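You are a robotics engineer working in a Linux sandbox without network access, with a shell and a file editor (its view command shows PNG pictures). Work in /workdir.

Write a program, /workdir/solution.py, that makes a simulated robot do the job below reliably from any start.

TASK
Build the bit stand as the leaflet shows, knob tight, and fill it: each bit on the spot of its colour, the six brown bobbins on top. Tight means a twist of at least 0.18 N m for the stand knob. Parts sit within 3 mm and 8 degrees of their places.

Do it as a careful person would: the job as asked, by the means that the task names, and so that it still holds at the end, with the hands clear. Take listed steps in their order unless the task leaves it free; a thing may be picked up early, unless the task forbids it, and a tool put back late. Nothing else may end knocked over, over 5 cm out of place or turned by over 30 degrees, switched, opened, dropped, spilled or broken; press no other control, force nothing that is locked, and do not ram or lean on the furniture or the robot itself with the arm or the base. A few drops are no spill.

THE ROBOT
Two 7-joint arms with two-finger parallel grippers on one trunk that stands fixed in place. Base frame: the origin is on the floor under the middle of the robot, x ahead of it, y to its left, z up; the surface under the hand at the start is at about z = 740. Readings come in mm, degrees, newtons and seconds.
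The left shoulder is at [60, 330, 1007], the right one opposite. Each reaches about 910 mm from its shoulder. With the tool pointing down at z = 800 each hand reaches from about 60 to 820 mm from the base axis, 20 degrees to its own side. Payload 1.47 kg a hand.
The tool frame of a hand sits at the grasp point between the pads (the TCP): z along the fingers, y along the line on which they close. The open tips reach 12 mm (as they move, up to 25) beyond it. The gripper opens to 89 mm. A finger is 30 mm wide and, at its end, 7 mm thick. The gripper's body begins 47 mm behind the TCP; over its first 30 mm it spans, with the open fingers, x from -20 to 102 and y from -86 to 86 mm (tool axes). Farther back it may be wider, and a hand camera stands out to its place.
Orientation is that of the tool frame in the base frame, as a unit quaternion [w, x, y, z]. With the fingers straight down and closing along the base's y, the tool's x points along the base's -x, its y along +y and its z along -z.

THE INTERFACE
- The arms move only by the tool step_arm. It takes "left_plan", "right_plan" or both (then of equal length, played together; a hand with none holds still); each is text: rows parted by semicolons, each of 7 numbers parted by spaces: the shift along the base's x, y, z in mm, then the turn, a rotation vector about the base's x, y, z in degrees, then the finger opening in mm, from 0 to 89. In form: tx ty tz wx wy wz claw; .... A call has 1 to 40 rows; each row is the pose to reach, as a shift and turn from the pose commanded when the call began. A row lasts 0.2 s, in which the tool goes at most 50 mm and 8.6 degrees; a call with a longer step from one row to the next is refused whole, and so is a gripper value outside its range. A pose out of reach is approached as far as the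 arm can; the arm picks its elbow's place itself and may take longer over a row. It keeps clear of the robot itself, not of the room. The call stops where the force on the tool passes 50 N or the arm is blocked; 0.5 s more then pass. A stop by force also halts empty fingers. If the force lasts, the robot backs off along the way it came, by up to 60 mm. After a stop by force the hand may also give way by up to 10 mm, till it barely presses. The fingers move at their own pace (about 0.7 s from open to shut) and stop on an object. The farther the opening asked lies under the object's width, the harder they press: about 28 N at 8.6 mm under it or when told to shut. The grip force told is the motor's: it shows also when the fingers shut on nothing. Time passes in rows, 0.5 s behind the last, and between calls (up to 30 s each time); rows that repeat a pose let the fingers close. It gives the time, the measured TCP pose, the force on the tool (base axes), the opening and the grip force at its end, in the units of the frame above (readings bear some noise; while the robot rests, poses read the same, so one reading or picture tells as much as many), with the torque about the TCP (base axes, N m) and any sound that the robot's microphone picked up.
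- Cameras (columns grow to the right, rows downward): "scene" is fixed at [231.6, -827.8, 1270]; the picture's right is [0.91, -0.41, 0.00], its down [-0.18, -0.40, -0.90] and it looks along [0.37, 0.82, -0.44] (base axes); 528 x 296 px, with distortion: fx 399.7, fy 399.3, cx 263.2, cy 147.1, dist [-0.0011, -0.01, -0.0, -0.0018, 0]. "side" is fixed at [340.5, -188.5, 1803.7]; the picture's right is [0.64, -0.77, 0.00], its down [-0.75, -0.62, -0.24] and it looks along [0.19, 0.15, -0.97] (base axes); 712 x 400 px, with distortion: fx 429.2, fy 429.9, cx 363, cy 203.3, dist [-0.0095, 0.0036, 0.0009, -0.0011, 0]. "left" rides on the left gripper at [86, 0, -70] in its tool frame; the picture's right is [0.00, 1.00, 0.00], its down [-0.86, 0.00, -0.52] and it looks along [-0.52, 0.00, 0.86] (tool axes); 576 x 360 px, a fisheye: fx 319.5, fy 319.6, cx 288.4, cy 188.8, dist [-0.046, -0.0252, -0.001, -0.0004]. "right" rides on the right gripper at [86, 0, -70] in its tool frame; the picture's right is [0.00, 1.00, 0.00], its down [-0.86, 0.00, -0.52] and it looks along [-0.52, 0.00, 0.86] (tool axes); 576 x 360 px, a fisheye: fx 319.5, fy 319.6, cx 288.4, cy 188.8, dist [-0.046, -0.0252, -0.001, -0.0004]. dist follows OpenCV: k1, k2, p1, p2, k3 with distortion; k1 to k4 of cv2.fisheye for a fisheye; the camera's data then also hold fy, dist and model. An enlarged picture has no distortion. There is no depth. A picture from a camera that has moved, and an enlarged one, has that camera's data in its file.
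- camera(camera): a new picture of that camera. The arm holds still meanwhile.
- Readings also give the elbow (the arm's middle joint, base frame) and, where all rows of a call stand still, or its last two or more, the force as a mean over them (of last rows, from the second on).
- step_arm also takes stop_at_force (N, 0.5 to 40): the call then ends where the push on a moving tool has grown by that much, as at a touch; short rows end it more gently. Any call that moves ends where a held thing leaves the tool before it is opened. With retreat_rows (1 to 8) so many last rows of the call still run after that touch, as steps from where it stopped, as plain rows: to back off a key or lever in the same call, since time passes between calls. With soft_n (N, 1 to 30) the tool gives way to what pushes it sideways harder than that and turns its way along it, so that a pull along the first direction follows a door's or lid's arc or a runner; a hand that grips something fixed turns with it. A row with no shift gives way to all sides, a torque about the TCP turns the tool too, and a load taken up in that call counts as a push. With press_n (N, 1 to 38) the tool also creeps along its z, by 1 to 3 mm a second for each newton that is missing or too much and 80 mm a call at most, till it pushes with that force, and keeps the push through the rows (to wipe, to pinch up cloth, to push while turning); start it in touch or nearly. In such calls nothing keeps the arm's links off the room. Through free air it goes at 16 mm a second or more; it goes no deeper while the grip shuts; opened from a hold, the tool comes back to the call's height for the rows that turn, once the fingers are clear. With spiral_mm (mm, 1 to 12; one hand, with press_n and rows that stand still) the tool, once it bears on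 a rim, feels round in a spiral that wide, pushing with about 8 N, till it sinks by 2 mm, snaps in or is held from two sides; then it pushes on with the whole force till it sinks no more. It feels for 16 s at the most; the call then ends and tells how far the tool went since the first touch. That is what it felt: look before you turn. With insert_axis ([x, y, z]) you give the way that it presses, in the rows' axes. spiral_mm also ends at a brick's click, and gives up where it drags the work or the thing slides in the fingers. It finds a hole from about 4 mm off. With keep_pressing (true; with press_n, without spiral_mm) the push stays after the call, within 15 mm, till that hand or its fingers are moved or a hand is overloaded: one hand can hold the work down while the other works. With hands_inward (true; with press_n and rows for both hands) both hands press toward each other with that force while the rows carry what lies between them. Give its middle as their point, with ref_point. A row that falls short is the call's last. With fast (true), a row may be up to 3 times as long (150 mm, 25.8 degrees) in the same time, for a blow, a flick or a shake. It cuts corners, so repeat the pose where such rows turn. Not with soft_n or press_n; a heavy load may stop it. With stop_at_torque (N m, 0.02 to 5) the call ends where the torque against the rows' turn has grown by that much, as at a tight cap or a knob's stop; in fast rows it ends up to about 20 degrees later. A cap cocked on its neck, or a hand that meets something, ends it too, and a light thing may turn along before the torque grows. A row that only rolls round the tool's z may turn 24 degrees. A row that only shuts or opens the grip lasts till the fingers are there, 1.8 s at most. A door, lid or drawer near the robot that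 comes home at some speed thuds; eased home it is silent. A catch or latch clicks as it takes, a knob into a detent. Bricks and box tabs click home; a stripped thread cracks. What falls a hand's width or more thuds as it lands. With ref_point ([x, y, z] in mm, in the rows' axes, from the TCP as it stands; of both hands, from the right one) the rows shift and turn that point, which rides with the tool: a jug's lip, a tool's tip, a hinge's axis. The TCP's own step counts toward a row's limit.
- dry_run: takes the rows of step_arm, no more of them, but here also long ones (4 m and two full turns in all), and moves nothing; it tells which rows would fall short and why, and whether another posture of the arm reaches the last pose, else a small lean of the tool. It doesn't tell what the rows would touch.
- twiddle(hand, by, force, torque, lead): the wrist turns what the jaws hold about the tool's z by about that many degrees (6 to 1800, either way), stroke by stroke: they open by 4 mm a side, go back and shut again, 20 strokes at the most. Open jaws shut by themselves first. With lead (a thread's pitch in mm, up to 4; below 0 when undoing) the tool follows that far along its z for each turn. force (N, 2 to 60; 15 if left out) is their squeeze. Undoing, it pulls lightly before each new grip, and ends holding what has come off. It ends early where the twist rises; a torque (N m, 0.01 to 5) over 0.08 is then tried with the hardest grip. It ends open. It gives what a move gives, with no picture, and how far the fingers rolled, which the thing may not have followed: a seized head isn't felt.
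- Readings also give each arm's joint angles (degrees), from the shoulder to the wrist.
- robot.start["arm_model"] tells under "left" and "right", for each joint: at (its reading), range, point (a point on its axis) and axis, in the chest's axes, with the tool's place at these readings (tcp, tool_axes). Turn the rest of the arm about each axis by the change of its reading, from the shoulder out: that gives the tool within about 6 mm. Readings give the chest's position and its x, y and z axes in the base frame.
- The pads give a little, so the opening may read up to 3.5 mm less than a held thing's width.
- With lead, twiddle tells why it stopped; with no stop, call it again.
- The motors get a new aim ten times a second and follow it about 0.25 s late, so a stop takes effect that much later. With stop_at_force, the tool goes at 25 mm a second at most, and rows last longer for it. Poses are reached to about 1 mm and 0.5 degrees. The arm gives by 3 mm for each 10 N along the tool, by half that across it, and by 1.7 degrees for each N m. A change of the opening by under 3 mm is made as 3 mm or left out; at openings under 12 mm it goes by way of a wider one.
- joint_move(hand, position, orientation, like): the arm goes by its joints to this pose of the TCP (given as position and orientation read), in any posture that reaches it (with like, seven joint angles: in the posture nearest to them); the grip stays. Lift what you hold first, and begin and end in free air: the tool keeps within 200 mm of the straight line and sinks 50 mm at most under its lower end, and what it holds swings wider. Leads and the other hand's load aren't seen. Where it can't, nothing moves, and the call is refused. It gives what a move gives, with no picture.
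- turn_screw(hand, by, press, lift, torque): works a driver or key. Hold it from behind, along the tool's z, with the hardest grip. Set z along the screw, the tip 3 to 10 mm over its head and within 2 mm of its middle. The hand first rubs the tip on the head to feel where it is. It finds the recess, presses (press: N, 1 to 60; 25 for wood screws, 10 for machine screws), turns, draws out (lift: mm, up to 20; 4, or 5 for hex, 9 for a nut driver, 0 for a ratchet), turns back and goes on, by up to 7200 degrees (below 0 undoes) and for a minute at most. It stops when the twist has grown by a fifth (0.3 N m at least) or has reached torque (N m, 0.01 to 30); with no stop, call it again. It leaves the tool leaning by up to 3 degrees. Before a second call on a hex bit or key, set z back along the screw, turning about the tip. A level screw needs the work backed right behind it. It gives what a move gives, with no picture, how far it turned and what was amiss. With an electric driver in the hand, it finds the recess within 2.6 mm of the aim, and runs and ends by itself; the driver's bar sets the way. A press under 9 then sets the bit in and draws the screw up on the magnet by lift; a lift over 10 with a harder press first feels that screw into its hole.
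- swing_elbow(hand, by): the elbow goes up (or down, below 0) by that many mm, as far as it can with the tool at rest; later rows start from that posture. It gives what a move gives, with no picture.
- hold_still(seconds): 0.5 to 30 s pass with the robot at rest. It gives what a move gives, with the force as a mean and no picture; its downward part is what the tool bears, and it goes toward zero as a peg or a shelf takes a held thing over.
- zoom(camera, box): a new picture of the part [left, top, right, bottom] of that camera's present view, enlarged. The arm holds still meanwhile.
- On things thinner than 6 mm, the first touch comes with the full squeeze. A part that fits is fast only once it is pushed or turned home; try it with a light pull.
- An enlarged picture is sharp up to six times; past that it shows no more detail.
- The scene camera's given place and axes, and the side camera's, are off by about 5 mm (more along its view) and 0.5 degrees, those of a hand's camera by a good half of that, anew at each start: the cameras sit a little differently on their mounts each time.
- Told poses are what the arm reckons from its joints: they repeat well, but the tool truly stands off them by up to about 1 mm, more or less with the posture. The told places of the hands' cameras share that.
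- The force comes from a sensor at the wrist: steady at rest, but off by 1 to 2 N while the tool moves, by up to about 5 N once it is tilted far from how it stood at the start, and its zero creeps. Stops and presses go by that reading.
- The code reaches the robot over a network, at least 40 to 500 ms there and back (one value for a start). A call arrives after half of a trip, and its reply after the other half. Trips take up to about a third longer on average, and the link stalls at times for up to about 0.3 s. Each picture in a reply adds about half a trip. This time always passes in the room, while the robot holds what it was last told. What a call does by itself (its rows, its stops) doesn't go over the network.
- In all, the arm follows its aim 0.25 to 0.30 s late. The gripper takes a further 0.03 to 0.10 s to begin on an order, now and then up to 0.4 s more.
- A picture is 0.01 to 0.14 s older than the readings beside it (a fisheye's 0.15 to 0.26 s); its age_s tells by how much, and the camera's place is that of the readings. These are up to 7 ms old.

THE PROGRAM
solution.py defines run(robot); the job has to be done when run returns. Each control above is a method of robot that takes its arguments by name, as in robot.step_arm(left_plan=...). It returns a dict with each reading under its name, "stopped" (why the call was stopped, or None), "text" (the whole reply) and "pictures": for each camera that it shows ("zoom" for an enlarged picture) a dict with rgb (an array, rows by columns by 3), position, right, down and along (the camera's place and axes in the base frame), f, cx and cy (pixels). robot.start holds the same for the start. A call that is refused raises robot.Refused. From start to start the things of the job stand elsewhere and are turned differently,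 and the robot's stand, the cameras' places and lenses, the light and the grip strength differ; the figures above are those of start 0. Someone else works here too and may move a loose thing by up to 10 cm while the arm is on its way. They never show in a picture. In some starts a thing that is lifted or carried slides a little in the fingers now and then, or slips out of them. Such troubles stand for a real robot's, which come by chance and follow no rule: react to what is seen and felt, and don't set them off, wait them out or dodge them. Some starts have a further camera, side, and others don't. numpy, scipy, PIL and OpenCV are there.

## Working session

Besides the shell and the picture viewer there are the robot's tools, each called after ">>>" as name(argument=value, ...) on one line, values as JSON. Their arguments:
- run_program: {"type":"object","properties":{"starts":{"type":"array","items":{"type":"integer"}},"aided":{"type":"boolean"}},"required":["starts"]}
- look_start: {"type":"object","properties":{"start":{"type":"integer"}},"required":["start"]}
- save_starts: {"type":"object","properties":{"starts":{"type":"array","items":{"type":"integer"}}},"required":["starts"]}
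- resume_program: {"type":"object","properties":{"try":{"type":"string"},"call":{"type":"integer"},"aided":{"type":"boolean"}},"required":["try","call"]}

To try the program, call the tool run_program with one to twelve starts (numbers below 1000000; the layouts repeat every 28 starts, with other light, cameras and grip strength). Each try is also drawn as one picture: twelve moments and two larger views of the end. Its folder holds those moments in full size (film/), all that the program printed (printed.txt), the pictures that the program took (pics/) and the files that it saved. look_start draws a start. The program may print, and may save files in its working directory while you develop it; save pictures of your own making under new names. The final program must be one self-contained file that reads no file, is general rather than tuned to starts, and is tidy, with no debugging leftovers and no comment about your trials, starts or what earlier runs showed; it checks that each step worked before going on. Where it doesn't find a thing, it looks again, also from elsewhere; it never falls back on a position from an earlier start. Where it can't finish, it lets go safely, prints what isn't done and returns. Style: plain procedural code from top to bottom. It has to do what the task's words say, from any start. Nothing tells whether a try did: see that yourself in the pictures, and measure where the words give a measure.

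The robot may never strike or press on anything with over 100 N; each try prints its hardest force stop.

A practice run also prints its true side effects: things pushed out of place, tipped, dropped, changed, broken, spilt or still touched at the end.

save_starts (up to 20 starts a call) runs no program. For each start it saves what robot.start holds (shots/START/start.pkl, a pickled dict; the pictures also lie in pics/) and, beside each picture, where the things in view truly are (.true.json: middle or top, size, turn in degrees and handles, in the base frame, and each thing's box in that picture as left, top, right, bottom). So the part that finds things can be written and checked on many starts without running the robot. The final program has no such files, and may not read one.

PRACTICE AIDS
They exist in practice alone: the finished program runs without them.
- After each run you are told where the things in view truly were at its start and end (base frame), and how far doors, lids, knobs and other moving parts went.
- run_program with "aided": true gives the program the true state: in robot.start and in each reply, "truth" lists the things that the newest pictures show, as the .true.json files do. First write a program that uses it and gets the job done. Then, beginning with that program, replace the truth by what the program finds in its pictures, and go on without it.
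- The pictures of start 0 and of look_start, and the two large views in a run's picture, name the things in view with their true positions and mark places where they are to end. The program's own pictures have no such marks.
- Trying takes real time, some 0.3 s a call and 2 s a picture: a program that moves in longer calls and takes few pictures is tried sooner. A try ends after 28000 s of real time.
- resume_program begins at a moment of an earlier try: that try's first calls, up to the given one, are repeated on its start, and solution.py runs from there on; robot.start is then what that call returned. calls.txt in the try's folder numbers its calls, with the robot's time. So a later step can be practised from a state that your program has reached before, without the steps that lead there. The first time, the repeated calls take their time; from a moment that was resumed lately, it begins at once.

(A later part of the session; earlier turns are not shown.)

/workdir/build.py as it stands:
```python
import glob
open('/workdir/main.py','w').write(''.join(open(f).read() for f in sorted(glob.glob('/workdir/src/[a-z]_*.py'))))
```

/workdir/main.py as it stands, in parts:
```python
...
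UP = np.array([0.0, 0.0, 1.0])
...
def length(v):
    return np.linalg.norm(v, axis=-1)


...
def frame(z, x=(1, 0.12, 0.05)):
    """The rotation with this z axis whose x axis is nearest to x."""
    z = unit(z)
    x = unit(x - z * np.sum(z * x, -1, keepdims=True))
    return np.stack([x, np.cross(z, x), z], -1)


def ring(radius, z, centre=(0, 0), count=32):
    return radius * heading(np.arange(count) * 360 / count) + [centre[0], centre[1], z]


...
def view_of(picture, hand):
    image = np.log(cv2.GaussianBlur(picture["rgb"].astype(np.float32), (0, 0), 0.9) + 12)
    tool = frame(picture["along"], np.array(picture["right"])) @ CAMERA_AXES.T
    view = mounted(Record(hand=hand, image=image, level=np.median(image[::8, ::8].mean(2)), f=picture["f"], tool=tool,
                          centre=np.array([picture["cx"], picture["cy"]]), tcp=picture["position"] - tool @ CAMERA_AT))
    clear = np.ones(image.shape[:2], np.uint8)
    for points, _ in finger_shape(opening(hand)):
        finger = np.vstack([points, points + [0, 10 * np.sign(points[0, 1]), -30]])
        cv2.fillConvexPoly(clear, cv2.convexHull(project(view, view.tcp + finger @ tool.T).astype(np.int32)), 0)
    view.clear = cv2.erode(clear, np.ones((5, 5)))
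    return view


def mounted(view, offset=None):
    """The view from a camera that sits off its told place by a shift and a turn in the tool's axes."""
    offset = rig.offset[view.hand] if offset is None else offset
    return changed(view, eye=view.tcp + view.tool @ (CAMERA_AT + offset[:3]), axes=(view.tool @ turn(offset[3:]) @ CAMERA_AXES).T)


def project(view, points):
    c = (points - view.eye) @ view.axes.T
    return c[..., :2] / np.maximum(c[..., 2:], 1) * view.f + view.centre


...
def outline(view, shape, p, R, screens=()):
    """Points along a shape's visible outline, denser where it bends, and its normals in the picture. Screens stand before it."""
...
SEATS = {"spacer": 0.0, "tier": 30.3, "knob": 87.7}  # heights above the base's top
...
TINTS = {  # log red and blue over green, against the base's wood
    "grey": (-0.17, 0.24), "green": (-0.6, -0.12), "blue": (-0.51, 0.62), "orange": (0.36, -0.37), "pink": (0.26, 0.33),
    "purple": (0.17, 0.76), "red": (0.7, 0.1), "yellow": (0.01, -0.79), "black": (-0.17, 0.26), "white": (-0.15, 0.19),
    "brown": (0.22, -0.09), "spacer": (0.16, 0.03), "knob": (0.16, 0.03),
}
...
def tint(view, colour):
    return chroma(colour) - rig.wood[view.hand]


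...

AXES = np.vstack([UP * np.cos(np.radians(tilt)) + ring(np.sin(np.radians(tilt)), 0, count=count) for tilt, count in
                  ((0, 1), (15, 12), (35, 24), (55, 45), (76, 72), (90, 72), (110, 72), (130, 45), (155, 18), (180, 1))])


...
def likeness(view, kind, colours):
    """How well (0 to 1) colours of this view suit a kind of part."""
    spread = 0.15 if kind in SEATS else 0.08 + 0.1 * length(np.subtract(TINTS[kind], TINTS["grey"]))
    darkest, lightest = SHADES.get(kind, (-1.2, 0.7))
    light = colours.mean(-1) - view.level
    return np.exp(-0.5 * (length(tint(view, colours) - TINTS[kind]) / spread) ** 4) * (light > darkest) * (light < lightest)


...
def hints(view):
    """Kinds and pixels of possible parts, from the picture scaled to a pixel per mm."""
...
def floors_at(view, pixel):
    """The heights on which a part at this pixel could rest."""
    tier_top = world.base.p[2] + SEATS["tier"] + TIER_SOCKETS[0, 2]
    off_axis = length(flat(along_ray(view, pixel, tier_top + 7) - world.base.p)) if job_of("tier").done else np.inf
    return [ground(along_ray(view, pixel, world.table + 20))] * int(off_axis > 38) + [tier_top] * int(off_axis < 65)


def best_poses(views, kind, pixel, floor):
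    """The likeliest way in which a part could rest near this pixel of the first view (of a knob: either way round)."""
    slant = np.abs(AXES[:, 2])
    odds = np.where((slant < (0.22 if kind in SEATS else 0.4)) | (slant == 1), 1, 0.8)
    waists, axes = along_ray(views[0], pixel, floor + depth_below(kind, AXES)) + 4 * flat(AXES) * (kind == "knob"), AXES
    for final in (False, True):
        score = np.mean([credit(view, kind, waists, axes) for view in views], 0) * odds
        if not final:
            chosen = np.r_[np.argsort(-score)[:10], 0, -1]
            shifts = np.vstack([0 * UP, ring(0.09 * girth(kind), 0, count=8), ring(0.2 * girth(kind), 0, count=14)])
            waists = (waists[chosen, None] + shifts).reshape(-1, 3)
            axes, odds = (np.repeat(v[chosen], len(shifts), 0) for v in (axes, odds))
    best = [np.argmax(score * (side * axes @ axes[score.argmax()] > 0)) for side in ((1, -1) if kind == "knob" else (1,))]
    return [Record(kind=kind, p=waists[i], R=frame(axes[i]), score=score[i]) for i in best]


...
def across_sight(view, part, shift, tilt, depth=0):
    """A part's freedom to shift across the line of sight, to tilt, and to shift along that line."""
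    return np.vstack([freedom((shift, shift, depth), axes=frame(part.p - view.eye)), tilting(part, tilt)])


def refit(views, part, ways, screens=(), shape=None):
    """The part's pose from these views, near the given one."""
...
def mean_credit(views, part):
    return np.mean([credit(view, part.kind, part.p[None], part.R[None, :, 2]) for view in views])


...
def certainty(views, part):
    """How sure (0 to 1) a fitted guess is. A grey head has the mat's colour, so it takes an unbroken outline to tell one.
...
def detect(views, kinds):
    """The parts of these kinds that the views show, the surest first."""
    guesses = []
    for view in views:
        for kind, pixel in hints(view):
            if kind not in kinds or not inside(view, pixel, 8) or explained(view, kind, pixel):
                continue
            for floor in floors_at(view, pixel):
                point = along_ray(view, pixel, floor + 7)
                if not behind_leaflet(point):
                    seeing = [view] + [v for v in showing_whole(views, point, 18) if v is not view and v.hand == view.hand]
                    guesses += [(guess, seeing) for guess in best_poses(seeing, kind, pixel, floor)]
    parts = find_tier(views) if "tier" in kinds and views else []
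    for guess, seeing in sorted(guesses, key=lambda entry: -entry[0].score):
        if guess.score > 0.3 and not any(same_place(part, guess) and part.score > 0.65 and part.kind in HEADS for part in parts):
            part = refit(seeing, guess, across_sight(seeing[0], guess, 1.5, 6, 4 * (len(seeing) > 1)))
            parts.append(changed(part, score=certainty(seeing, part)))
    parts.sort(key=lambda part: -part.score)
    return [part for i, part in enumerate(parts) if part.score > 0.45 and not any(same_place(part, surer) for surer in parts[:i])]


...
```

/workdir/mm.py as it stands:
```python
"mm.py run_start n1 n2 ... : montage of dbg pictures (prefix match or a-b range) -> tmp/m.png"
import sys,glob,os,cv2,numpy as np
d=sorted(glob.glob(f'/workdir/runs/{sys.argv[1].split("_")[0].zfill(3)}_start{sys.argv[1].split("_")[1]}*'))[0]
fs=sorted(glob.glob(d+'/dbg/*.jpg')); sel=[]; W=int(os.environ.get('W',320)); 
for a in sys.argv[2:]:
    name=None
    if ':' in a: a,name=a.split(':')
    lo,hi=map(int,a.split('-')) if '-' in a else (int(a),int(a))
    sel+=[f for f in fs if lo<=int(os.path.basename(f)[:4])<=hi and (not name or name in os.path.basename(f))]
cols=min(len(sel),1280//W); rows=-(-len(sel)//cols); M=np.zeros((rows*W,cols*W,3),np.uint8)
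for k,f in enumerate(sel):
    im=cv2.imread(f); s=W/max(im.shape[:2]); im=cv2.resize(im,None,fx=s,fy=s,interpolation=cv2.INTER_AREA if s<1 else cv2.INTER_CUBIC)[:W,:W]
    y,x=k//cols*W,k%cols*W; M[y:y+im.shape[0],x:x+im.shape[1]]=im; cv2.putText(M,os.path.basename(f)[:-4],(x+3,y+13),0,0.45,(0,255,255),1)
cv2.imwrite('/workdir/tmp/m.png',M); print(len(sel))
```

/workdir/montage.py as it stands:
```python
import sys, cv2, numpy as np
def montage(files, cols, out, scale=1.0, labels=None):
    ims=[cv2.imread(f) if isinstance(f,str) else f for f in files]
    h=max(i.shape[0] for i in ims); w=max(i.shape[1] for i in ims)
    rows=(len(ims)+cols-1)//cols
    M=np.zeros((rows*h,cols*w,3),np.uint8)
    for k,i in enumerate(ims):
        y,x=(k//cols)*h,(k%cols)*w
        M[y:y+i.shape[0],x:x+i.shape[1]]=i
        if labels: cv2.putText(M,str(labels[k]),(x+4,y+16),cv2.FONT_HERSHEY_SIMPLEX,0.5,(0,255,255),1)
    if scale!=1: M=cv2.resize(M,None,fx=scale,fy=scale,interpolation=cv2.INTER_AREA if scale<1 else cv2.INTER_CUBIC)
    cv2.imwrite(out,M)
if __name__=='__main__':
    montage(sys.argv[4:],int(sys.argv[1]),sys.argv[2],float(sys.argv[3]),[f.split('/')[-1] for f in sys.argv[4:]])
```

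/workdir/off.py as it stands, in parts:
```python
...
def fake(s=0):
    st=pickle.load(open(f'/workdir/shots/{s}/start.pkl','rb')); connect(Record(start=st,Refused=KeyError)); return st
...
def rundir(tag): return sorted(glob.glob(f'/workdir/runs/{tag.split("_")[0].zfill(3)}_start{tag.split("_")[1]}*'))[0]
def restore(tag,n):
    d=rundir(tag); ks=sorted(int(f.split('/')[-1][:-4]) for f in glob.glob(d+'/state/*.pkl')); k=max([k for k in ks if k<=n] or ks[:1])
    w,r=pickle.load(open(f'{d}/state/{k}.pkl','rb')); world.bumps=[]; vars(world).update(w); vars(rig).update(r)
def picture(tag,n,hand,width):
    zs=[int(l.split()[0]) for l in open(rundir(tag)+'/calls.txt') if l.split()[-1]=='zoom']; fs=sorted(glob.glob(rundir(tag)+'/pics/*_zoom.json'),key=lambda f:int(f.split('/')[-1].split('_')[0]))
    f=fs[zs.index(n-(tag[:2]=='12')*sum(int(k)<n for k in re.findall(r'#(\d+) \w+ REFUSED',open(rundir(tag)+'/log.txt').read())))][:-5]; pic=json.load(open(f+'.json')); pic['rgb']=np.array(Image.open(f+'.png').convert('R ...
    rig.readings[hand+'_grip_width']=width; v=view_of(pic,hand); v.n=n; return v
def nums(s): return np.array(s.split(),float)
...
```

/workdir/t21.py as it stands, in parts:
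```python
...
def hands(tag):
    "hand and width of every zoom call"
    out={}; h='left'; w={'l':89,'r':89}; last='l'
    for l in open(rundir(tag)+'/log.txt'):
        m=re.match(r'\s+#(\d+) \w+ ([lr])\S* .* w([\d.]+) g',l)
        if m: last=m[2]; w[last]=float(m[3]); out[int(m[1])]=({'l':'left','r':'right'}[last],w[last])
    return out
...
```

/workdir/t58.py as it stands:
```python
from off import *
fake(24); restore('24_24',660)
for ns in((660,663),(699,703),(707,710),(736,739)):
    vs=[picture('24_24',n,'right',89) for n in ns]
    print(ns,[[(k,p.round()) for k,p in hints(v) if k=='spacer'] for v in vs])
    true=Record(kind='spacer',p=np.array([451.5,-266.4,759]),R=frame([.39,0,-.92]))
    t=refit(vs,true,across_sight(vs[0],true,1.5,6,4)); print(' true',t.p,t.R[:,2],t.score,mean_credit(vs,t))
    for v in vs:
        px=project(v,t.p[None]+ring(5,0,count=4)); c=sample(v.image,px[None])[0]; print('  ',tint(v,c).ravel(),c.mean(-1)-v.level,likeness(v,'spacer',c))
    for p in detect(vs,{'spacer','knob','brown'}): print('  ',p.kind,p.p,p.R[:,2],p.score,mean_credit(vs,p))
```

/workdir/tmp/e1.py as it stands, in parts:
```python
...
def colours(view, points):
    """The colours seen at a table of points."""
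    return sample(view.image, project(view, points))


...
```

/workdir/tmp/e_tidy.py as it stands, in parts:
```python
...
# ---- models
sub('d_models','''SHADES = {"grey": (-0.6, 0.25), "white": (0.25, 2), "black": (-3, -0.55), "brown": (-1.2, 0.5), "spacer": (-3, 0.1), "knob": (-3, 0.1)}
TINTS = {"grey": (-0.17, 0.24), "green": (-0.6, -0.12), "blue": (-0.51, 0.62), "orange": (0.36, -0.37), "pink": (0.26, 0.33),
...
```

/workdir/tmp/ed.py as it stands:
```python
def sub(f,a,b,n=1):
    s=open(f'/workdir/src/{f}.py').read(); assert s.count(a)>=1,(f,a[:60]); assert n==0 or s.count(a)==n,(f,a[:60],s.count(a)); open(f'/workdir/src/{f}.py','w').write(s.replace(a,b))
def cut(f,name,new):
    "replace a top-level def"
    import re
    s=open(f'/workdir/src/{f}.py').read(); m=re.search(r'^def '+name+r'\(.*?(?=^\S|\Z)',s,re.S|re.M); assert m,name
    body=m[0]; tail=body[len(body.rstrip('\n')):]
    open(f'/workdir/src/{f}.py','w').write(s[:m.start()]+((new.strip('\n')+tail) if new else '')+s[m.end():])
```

```bash
cd /workdir/tmp; cat > e25c.py <<'E'
from ed import *
sub('e_scene','''    """The likeliest way in which a part could rest near this pixel of the first view (of a knob: either way round)."""''',
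'''    """The likeliest way in which a part could rest near this pixel of the first view, and others of much the same outline."""''')
sub('e_scene','''    best = [np.argmax(score * (side * axes @ axes[score.argmax()] > 0)) for side in ((1, -1) if kind == "knob" else (1,))]
''','''    along = axes @ axes[score.argmax()]
    rivals = [np.abs(along) < 0.6] * (kind in SEATS) + [along < 0] * (kind == "knob")
    best = [np.argmax(score * among) for among in [True] + rivals]
''')
sub('e_scene','''            part = refit(seeing, guess, across_sight(seeing[0], guess, 1.5, 6, 4 * (len(seeing) > 1)))
''','''            shift, tilt = (2.5, 10) if guess.kind in SEATS else (1.5, 6)
            part = refit(seeing, guess, across_sight(seeing[0], guess, shift, tilt, 4 * (len(seeing) > 1)))
''')
E
python e25c.py; cd ..; python build.py; python t58.py | grep -v "^   \[\|true"; time python bench.py new25
```

```text
(660, 663) [[('spacer', array([256., 259.]))], [('spacer', array([319., 240.]))]]
   spacer [ 451.57 -266.61  760.04] [-0.39 -0.    0.92] 0.6314598192404236 0.5702476364845912
(699, 703) [[('spacer', array([288., 314.]))], [('spacer', array([310., 314.]))]]
   spacer [ 451.52 -266.95  761.03] [-0.39 -0.    0.92] 0.611735271011407 0.5157474387107597
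(707, 710) [[('spacer', array([281., 292.]))], []]
   brown [ 619.85 -195.01  757.26] [ 0.86 -0.27 -0.43] 0.4748998664522858 0.3838939148879418
   knob [ 445.51 -268.71  760.97] [-0.89 -0.38 -0.25] 0.4731985060527635 0.445891549406802
(736, 739) [[('spacer', array([285., 282.]))], [('spacer', array([315., 281.]))]]
   spacer [ 451.55 -266.43  760.27] [ 0.39  0.   -0.92] 0.6364948894093002 0.561240067137349
592 232.0978353023529
grey    true  13 [0.59 0.7  0.71 0.74 0.76] 0.76  other 21 [0.64 0.64 0.64 0.6  0.57 0.55 0.55 0.52 0.51]
green   true  36 [0.57 0.58 0.59 0.59 0.6 ] 0.69  other 8 [0.49 0.48 0.47 0.47 0.47 0.46 0.45 0.45]
blue    true  18 [0.67 0.68 0.7  0.71 0.75] 0.79  other 3 [0.46 0.45 0.45]
orange  true  20 [0.72 0.73 0.73 0.74 0.74] 0.77  other 5 [0.49 0.49 0.49 0.46 0.46]
pink    true  22 [0.66 0.68 0.69 0.7  0.71] 0.76  other 9 [0.75 0.49 0.49 0.48 0.47 0.47 0.47 0.47 0.47]
purple  true  22 [0.62 0.69 0.72 0.72 0.74] 0.77  other 9 [0.76 0.74 0.72 0.56 0.55 0.52 0.51 0.51 0.48]
red     true  18 [0.76 0.78 0.78 0.79 0.81] 0.82  other 9 [0.79 0.75 0.73 0.7  0.7  0.66 0.56 0.55 0.45]
yellow  true  23 [0.69 0.73 0.74 0.75 0.75] 0.78  other 15 [0.81 0.79 0.73 0.71 0.64 0.63 0.63 0.62 0.58]
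black   true  31 [0.73 0.77 0.78 0.78 0.78] 0.79  other 31 [0.85 0.84 0.83 0.81 0.79 0.78 0.78 0.74 0.59]
white   true  24 [0.56 0.58 0.61 0.66 0.67] 0.75  other 34 [0.78 0.73 0.73 0.72 0.71 0.66 0.6  0.6  0.56]
brown   true 101 [0.6  0.6  0.6  0.62 0.62] 0.76  other 66 [0.83 0.82 0.82 0.81 0.8  0.8  0.8  0.8  0.8 ]
spacer  true  10 [0.53 0.53 0.58 0.6  0.6 ] 0.61  other 8 [0.74 0.71 0.7  0.67 0.66 0.65 0.65 0.59]
tier    true  13 [0.83 0.86 0.87 0.9  0.9 ] 0.91  other 5 [0.93 0.93 0.91 0.87 0.46]
knob    true  12 [0.65 0.68 0.69 0.7  0.72] 0.73  other 6 [0.76 0.75 0.74 0.71 0.7  0.69]
real	3m52.726s
user	7m16.631s
sys	0m1.523s
```

```bash
cd /workdir; cat > t63.py <<'E'
from off import *
from t21 import hands
import os,sys
from multiprocessing import Pool
def work(s):
    tag=f'24_{s}'; fake(s); H=hands(tag); out=[]; last=0; n=0
    peers=[int(f[:4]) for f in sorted(os.listdir(rundir(tag)+'/dbg')) if 'peer' in f]
    for l in open(rundir(tag)+'/log.txt'):
        m=re.match(r'\s+#(\d+)',l)
        if m: n=int(m[1])
        m=re.match(r'\s+plan_fitting \S+ <kind=(spacer|knob) p=\[(.*?)\] R=\[(.*?)\]',l)
        if m and n in [k-2 for k in peers]:
            restore(tag,n); part=Record(kind=m[1],p=nums(m[2]),R=frame(nums(m[3])))
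            vs=[picture(tag,k,*H[max(j for j in H if j<k)]) for k in peers if k<=n+2][-2:]
            row=[]
            for t in TT:
                TINTS['spacer']=TINTS['knob']=t
                ps=detect(vs,{'spacer','knob'}); T=[p.score for p in ps if p.kind==part.kind and length(p.p-part.p)<8]; F=[p.score for p in ps if length(p.p-part.p)>25 or p.kind!=part.kind and length(p.p-part.p)<25]
                row.append((max(T+[0]),max(F+[0])))
            out.append((tag,part.kind,part.R[2,2],np.array(row)))
    return out
TT=[(0.16,0.03),(0.12,0.06),(0.09,0.08)]
if __name__=='__main__':
    with Pool(2) as P: R=sum(P.map(work,range(14,26)),[])
    for r in sorted(R,key=lambda r:r[1]): print(r[0],r[1],'%.1f'%r[2],r[3][:,0],r[3][:,1])
E
time python t63.py
```

```text
24_15 knob 1.0 [0.72 0.7  0.66] [0. 0. 0.]
24_17 knob 1.0 [0.72 0.72 0.71] [0. 0. 0.]
24_18 knob 1.0 [0.68 0.66 0.63] [0. 0. 0.]
24_19 knob 1.0 [0.74 0.72 0.68] [0. 0. 0.]
24_20 knob 1.0 [0.7  0.72 0.71] [0. 0. 0.]
24_21 knob 1.0 [0.69 0.71 0.71] [0. 0. 0.]
24_22 knob 1.0 [0.75 0.75 0.73] [0. 0. 0.]
24_23 knob 1.0 [0.75 0.75 0.73] [0. 0. 0.]
24_24 knob 1.0 [0.75 0.75 0.74] [0. 0. 0.]
24_25 knob 1.0 [0.72 0.73 0.72] [0. 0. 0.]
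24_15 spacer 1.0 [0.7  0.7  0.69] [0. 0. 0.]
24_16 spacer 1.0 [0.59 0.64 0.68] [0. 0. 0.]
24_17 spacer 1.0 [0.57 0.62 0.65] [0. 0. 0.]
24_18 spacer 1.0 [0.61 0.65 0.69] [0. 0. 0.]
24_19 spacer 0.9 [0.69 0.55 0.62] [0. 0. 0.]
24_20 spacer 1.0 [0.61 0.65 0.68] [0.63 0.68 0.69]
24_21 spacer 1.0 [0.61 0.64 0.67] [0. 0. 0.]
24_22 spacer 1.0 [0.59 0.65 0.69] [0. 0. 0.]
24_23 spacer 1.0 [0.56 0.63 0.67] [0. 0. 0.]
24_24 spacer -0.9 [0.64 0.65 0.  ] [0. 0. 0.]
24_24 spacer -0.9 [0.64 0.   0.  ] [0. 0. 0.]
24_24 spacer 0.9 [0.63 0.   0.  ] [0. 0. 0.]
24_24 spacer -0.9 [0.65 0.   0.  ] [0. 0. 0.]
24_24 spacer -0.9 [0.64 0.65 0.  ] [0. 0. 0.]
24_25 spacer 1.0 [0.59 0.65 0.69] [0. 0. 0.]
real	1m17.357s
user	2m13.845s
sys	0m3.070s
```

```bash
cd /workdir/tmp; cat > e25d.py <<'E'
from ed import *
sub('c_eye','''    view = mounted(Record(hand=hand, image=image, level=np.median(image[::8, ::8].mean(2)), f=picture["f"], tool=tool,
''','''    view = mounted(Record(hand=hand, image=image, backdrop=np.median(image[::8, ::8], (0, 1)), f=picture["f"], tool=tool,
''')
sub('e_scene','''    light = colours.mean(-1) - view.level
''','''    if kind in SEATS and length(tint(view, view.backdrop)) < 0.15:  # the bare table is of a like tint, but paler
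        lightest = -0.2
    light = (colours - view.backdrop).mean(-1)
''')
E
python e25d.py; cd ..; python build.py; python t63.py
```

```text
24_15 knob 1.0 [0.72 0.7  0.66] [0. 0. 0.]
24_17 knob 1.0 [0.72 0.72 0.71] [0. 0. 0.]
24_18 knob 1.0 [0.69 0.67 0.64] [0. 0. 0.]
24_19 knob 1.0 [0.74 0.72 0.68] [0. 0. 0.]
24_20 knob 1.0 [0.7  0.72 0.71] [0. 0. 0.]
24_21 knob 1.0 [0.69 0.71 0.71] [0. 0. 0.]
24_22 knob 1.0 [0.75 0.75 0.73] [0. 0. 0.]
24_23 knob 1.0 [0.75 0.75 0.73] [0. 0. 0.]
24_24 knob 1.0 [0.75 0.75 0.74] [0. 0. 0.]
24_25 knob 1.0 [0.72 0.73 0.72] [0. 0. 0.]
24_15 spacer 1.0 [0.7  0.7  0.69] [0. 0. 0.]
24_16 spacer 1.0 [0.59 0.64 0.68] [0. 0. 0.]
24_17 spacer 1.0 [0.57 0.62 0.65] [0. 0. 0.]
24_18 spacer 1.0 [0.61 0.65 0.69] [0. 0. 0.]
24_19 spacer 0.9 [0.69 0.55 0.62] [0. 0. 0.]
24_20 spacer 1.0 [0.61 0.65 0.68] [0.63 0.68 0.69]
24_21 spacer 1.0 [0.61 0.64 0.67] [0. 0. 0.]
24_22 spacer 1.0 [0.59 0.65 0.69] [0. 0. 0.]
24_23 spacer 1.0 [0.56 0.63 0.67] [0. 0. 0.]
24_24 spacer -0.9 [0.65 0.67 0.68] [0. 0. 0.]
24_24 spacer -0.9 [0.   0.65 0.  ] [0. 0. 0.]
24_24 spacer 0.9 [0.65 0.67 0.68] [0. 0. 0.]
24_24 spacer -0.9 [0.  0.  0.7] [0. 0. 0.]
24_24 spacer -0.9 [0.66 0.68 0.68] [0. 0. 0.]
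24_25 spacer 1.0 [0.59 0.65 0.69] [0. 0. 0.]
```

```bash
cd /workdir/tmp; cat > e25e.py <<'E'
from ed import *
sub('e_scene','''chosen = np.r_[np.argsort(-score)[:10], 0, -1]''','''chosen = np.r_[np.argsort(-score)[:10], np.argsort(-score * (slant > 0.6))[:6 * (kind in SEATS)], 0, -1]''')
sub('d_models','"spacer": (0.16, 0.03), "knob": (0.16, 0.03)','"spacer": (0.12, 0.06), "knob": (0.15, 0.04)')
E
python e25e.py; cd ..; python build.py; sed -i 's/range(14,26)/(19,24,20)/' t63.py; python t63.py; W=320 python mm.py 24_19 620-680:peer
```

```text
24_19 knob 1.0 [0.74 0.72 0.68] [0. 0. 0.]
24_24 knob 1.0 [0.75 0.75 0.74] [0. 0. 0.]
24_20 knob 1.0 [0.7  0.72 0.71] [0. 0. 0.]
24_19 spacer 0.9 [0.69 0.55 0.62] [0. 0. 0.]
24_24 spacer -0.9 [0.65 0.67 0.68] [0. 0. 0.]
24_24 spacer -0.9 [0.64 0.65 0.  ] [0. 0. 0.]
24_24 spacer 0.9 [0.65 0.67 0.68] [0. 0. 0.]
24_24 spacer -0.9 [0.  0.  0.7] [0. 0. 0.]
24_24 spacer -0.9 [0.66 0.68 0.68] [0. 0. 0.]
24_20 spacer 1.0 [0.61 0.65 0.68] [0.63 0.68 0.69]
3
```

```bash
cd /workdir; cat > t64.py <<'E'
from off import *
from t21 import hands
import os
def show(s,kind='spacer'):
    tag=f'24_{s}'; fake(s); H=hands(tag); n=0
    peers=[int(f[:4]) for f in sorted(os.listdir(rundir(tag)+'/dbg')) if 'peer' in f]
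    for l in open(rundir(tag)+'/log.txt'):
        m=re.match(r'\s+#(\d+)',l)
        if m: n=int(m[1])
        m=re.match(r'\s+plan_fitting \S+ <kind=(spacer) p=\[(.*?)\] R=\[(.*?)\]',l)
        if m and n in [k-2 for k in peers]:
            restore(tag,n); part=Record(kind=m[1],p=nums(m[2]),R=frame(nums(m[3])))
            vs=[picture(tag,k,*H[max(j for j in H if j<k)]) for k in peers if k<=n+2][-2:]
            print(tag,n,part.p,part.R[:,2],'true credit %.2f'%mean_credit(vs,part))
            for v in vs:
                for k,px in hints(v):
                    if k==kind:
                        for g in best_poses([v]+[o for o in vs if o is not v],k,px,floors_at(v,px)[0]):
                            p=refit(vs,g,across_sight(vs[0],g,2.5,10,4))
                            print('   ',px-project(v,part.p),g.p,g.R[:,2],'%.2f'%g.score,'->',p.p,p.R[:,2],'%.2f'%certainty(vs,p))
show(24); show(19)
E
python t64.py
```

```text
24_24 737 [ 451.55 -266.43  758.97] [ 0.39  0.   -0.92] true credit 0.64
    [ 0.2  11.03] [ 451.46 -266.64  757.74] [-0.26  0.    0.97] 0.47 -> [ 451.55 -266.43  760.26] [-0.39 -0.    0.92] 0.67
    [ 0.2  11.03] [ 450.81 -267.8   754.5 ] [0.71 0.71 0.  ] 0.43 -> [ 452.01 -268.51  757.25] [0.68 0.72 0.14] 0.32
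    [-3.9  2.4] [ 450.38 -266.59  759.22] [ 0.42  0.   -0.91] 0.52 -> [ 451.55 -266.43  760.27] [ 0.39  0.   -0.92] 0.67
    [-3.9  2.4] [ 450.23 -267.64  754.5 ] [1. 0. 0.] 0.47 -> [ 450.31 -266.79  750.73] [ 0.88 -0.16 -0.45] 0.45
24_24 859 [ 451.86 -266.8   759.01] [ 0.4   0.   -0.92] true credit 0.58
    [ -90.28 -321.17] [ 529.59 -224.93  763.5 ] [-0.87 -0.5   0.  ] 0.38 -> [ 530.9  -224.77  769.37] [-0.87 -0.5   0.03] 0.35
    [ -90.28 -321.17] [ 529.59 -224.93  763.5 ] [-0.5   0.87  0.  ] 0.33 -> [ 530.98 -224.99  755.64] [-0.52  0.85  0.09] 0.38
    [10.74 -3.15] [ 450.71 -266.83  754.5 ] [ 0.91 -0.42  0.  ] 0.44 -> [ 449.64 -264.04  745.99] [ 0.78 -0.37  0.51] 0.43
    [10.74 -3.15] [ 450.71 -266.83  754.5 ] [-0.42 -0.91  0.  ] 0.44 -> [ 453.46 -267.96  758.66] [-0.41 -0.9  -0.13] 0.34
    [-316.53  -75.32] [ 528.4  -222.38  763.5 ] [0.97 0.26 0.  ] 0.33 -> [ 528.83 -220.28  769.54] [ 0.94  0.34 -0.04] 0.37
    [-316.53  -75.32] [ 528.4  -222.38  763.5 ] [ 0.34 -0.94  0.  ] 0.32 -> [ 527.86 -223.78  767.35] [ 0.29 -0.93  0.23] 0.36
    [23.5  -4.33] [ 449.56 -267.08  754.5 ] [ 0.17 -0.98  0.  ] 0.38 -> [ 447.72 -268.19  749.04] [ 0.16 -0.98 -0.13] 0.31
    [23.5  -4.33] [ 446.89 -267.08  754.5 ] [0. 0. 1.] 0.36 -> [ 451.86 -266.8   760.46] [-0.4  -0.    0.92] 0.65
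24_24 930 [ 451.9  -265.23  759.07] [-0.4  -0.    0.92] true credit 0.65
    [ 1.16 13.17] [ 448.75 -265.13  754.5 ] [0. 0. 1.] 0.43 -> [ 450.98 -264.7   758.57] [-0.32 -0.05  0.95] 0.57
    [ 1.16 13.17] [ 451.45 -265.13  754.5 ] [ 0.09 -1.    0.  ] 0.42 -> [ 450.87 -264.78  756.  ] [ 0.03 -1.   -0.02] 0.40
    [-2.94  3.57] [ 450.85 -265.81  759.22] [ 0.42  0.   -0.91] 0.52 -> [ 451.9  -265.23  759.2 ] [ 0.4   0.   -0.91] 0.67
    [-2.94  3.57] [ 450.7  -264.24  754.5 ] [0. 1. 0.] 0.46 -> [ 451.09 -265.89  754.03] [ 0.01  1.   -0.03] 0.40
24_24 1015 [ 452.28 -265.25  759.1 ] [ 0.41  0.   -0.91] true credit 0.68
    [2.01 5.82] [ 447.65 -265.35  754.5 ] [0. 0. 1.] 0.51 -> [ 448.02 -265.39  751.97] [-0.06 -0.02  1.  ] 0.49
    [2.01 5.82] [ 452.26 -263.44  754.5 ] [1. 0. 0.] 0.49 -> [ 451.54 -265.99  756.39] [ 0.97  0.04 -0.25] 0.37
    [-6.64  5.24] [ 452.38 -264.21  754.5 ] [ 1.   -0.09  0.  ] 0.47 -> [ 451.56 -265.98  756.67] [ 0.97  0.03 -0.25] 0.38
    [-6.64  5.24] [ 448.56 -264.21  754.5 ] [0. 0. 1.] 0.47 -> [ 448.02 -265.39  751.8 ] [-0.06 -0.02  1.  ] 0.49
24_24 1068 [ 452.27 -265.06  759.09] [ 0.41  0.   -0.91] true credit 0.65
    [-0.55 12.4 ] [ 451.91 -264.34  754.5 ] [0.09 1.   0.  ] 0.44 -> [ 447.86 -263.8   756.44] [0.2  0.97 0.09] 0.33
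    [-0.55 12.4 ] [ 452.95 -259.65  754.5 ] [0.94 0.34 0.  ] 0.41 -> [ 453.05 -257.31  747.44] [ 0.94  0.33 -0.08] 0.38
    [-3.72  1.79] [ 451.19 -265.14  759.22] [ 0.42  0.   -0.91] 0.52 -> [ 452.27 -265.06  759.76] [ 0.41  0.   -0.91] 0.68
    [-3.72  1.79] [ 451.09 -263.51  754.5 ] [1. 0. 0.] 0.49 -> [ 451.25 -265.38  752.01] [ 0.89 -0.1  -0.44] 0.43
24_19 802 [ 447.98 -135.68  759.29] [-0.35 -0.01  0.94] true credit 0.60
    [11.35  6.02] [ 448.81 -134.72  755.2 ] [-0. -1.  0.] 0.48 -> [ 450.03 -135.26  756.59] [ 0.   -1.   -0.01] 0.38
    [11.35  6.02] [ 444.72 -136.63  755.2 ] [0. 0. 1.] 0.42 -> [ 446.98 -135.64  757.08] [-0.28 -0.01  0.96] 0.55
    [11.34  1.  ] [ 446.66 -138.74  755.2 ] [-0.97  0.26  0.  ] 0.43 -> [ 447.82 -137.9   758.8 ] [-0.95  0.09 -0.29] 0.39
    [11.34  1.  ] [ 444.75 -136.83  755.2 ] [0. 0. 1.] 0.42 -> [ 446.21 -135.76  756.58] [-0.2   0.    0.98] 0.51
```

```bash
cd /workdir/tmp; cat > e25f.py <<'E'
from ed import *
sub('e_scene','''AXES = np.vstack([UP * np.cos(np.radians(tilt)) + ring(np.sin(np.radians(tilt)), 0, count=count) for tilt, count in
                  ((0, 1), (15, 12), (35, 24), (55, 45), (76, 72), (90, 72), (110, 72), (130, 45), (155, 18), (180, 1))])
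''','''TILTS = ((0, 1), (12, 10), (23, 24), (37, 24), (55, 45), (76, 72), (90, 72), (110, 72), (130, 45), (155, 18), (180, 1))
AXES = np.vstack([UP * np.cos(np.radians(tilt)) + ring(np.sin(np.radians(tilt)), 0, count=count) for tilt, count in TILTS])
''')
sub('e_scene','''odds = np.where((slant < (0.22 if kind in SEATS else 0.4)) | (slant == 1), 1, 0.8)''','''odds = np.where((slant < 0.4) | (slant == 1) | (kind == "spacer"), 1, 0.8)''')
E
python e25f.py; cd ..; python build.py; python t64.py | cut -c1-150 | grep -v "0\.[0-4].$"; sed -i 's/(19,24,20)/range(14,26)/; s/^TT=.*/TT=[(0.15,0.04),(0.12,0.06)]/' t63.py; python t63.py
```

```text
24_24 737 [ 451.55 -266.43  758.97] [ 0.39  0.   -0.92] true credit 0.64
    [ 0.2  11.03] [ 448.78 -266.51  757.18] [-0.21  0.    0.98] 0.48 -> [ 451.55 -266.42  760.26] [-0.39 -0.    0.92] 0.67
    [-3.9  2.4] [ 450.38 -266.59  759.22] [ 0.42  0.   -0.91] 0.65 -> [ 451.55 -266.43  760.27] [ 0.39  0.   -0.92] 0.67
24_24 859 [ 451.86 -266.8   759.01] [ 0.4   0.   -0.92] true credit 0.58
    [10.74 -3.15] [ 451.29 -267.59  758.97] [-0.38 -0.1   0.92] 0.54 -> [ 451.86 -266.79  760.44] [-0.4  -0.    0.92] 0.65
    [10.74 -3.15] [ 453.19 -269.5   758.97] [-0.2  -0.34  0.92] 0.44 -> [ 451.85 -266.79  760.45] [-0.39 -0.    0.92] 0.65
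    [23.5  -4.33] [ 449.74 -269.76  759.22] [ 0.21 -0.37 -0.91] 0.39 -> [ 451.85 -266.79  760.45] [ 0.4   0.   -0.92] 0.65
24_24 930 [ 451.9  -265.23  759.07] [-0.4  -0.    0.92] true credit 0.65
    [ 1.16 13.17] [ 448.64 -265.69  757.18] [-0.17  0.12  0.98] 0.47 -> [ 451.9  -265.23  759.23] [-0.4  -0.    0.92] 0.67
    [-2.94  3.57] [ 450.85 -265.81  759.22] [ 0.42  0.   -0.91] 0.65 -> [ 451.9  -265.23  759.2 ] [ 0.4   0.   -0.91] 0.67
24_24 1015 [ 452.28 -265.25  759.1 ] [ 0.41  0.   -0.91] true credit 0.68
    [2.01 5.82] [ 452.76 -264.09  758.97] [-0.39  0.    0.92] 0.64 -> [ 452.28 -265.25  759.81] [-0.41 -0.    0.91] 0.70
    [-6.64  5.24] [ 452.85 -265.9   758.97] [-0.38  0.1   0.92] 0.63 -> [ 452.28 -265.25  759.82] [-0.41 -0.    0.91] 0.70
24_24 1068 [ 452.27 -265.06  759.09] [ 0.41  0.   -0.91] true credit 0.65
    [-0.55 12.4 ] [ 451.78 -264.99  757.18] [-0.21  0.    0.98] 0.48 -> [ 452.27 -265.06  759.76] [-0.41 -0.    0.91] 0.68
    [-3.72  1.79] [ 451.19 -265.14  759.22] [ 0.42  0.   -0.91] 0.64 -> [ 452.27 -265.06  759.76] [ 0.41  0.   -0.91] 0.68
24_19 802 [ 447.98 -135.68  759.29] [-0.35 -0.01  0.94] true credit 0.60
    [11.35  6.02] [ 448.9  -135.33  757.89] [-0.21  0.    0.98] 0.50 -> [ 447.99 -135.69  757.56] [-0.35 -0.01  0.94] 0.66
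    [11.34  1.  ] [ 447.96 -136.06  759.68] [-0.34  0.2   0.92] 0.48 -> [ 447.99 -135.68  757.54] [-0.35 -0.01  0.94] 0.66
24_15 knob 1.0 [0.72 0.7 ] [0. 0.]
24_17 knob 1.0 [0.72 0.72] [0. 0.]
24_18 knob 1.0 [0.68 0.67] [0. 0.]
24_19 knob 1.0 [0.74 0.72] [0. 0.]
24_20 knob 1.0 [0.71 0.72] [0. 0.]
24_21 knob 1.0 [0.7  0.71] [0. 0.]
24_22 knob 1.0 [0.75 0.75] [0. 0.]
24_23 knob 1.0 [0.75 0.75] [0. 0.]
24_24 knob 1.0 [0.75 0.75] [0. 0.]
24_25 knob 1.0 [0.73 0.73] [0. 0.]
24_15 spacer 1.0 [0.7 0.7] [0. 0.]
24_16 spacer 1.0 [0.61 0.64] [0. 0.]
24_17 spacer 1.0 [0.58 0.62] [0. 0.]
24_18 spacer 1.0 [0.62 0.65] [0. 0.]
24_19 spacer 0.9 [0.69 0.66] [0. 0.]
24_20 spacer 1.0 [0.62 0.65] [0.65 0.68]
24_21 spacer 1.0 [0.62 0.64] [0. 0.]
24_22 spacer 1.0 [0.61 0.65] [0. 0.]
24_23 spacer 1.0 [0.58 0.63] [0. 0.]
24_24 spacer -0.9 [0.66 0.67] [0. 0.]
24_24 spacer -0.9 [0.65 0.65] [0. 0.]
24_24 spacer 0.9 [0.66 0.67] [0. 0.]
24_24 spacer -0.9 [0.68 0.7 ] [0. 0.]
24_24 spacer -0.9 [0.67 0.68] [0. 0.]
24_25 spacer 1.0 [0.61 0.65] [0. 0.]
```

```bash
cd /workdir; ls; wc -l src/*; cat opt.json; cat solution.py; cat build.py
```

```text
__pycache__
bcmp.py
bench.py
bf.py
build.py
dd.py
dev.py
eng.py
exp1.py
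exp2.py
exp3.py
kin.py
lg.py
lib0.py
main.py
mm.py
montage.py
off.py
opt.json
ov.py
pics
runs
seats.py
shots
solution.py
src
start0
t1.py
t10.py
t11.py
t12.py
t13.py
t14.py
t15.py
t16.py
t17.py
t18.py
t19.py
t2.py
t20.py
t21.py
t22.py
t23.py
t24.py
t25.py
t26.py
t27.py
t28.py
t29.py
t3.py
t30.py
t31.py
t32.py
t33.py
t34.py
t35.py
t36.py
t37.py
t38.py
t39.py
t4.py
t40.py
t41.py
t42.py
t43.py
t44.py
t45.py
t46.py
t47.py
t48.py
t49.py
t5.py
t50.py
t51.py
t52.py
t53.py
t54.py
t55.py
t56.py
t57.py
t58.py
t59.py
t6.py
t60.py
t61.py
t62.py
t63.py
t64.py
t7.py
t8.py
t9.py
t_base.py
t_kin.py
t_prof.py
t_surv.py
tmp
trial.py
   110 src/a_head.py
   213 src/b_arm.py
   182 src/c_eye.py
    91 src/d_models.py
   367 src/e_scene.py
   207 src/f_survey.py
   346 src/g_plan.py
   518 src/h_act.py
   183 src/i_job.py
  2217 total
{"real":6500,"setbacks":18}
import sys; sys.path.insert(0,"/workdir")
from trial import run
import glob
open('/workdir/main.py','w').write(''.join(open(f).read() for f in sorted(glob.glob('/workdir/src/[a-z]_*.py'))))
```

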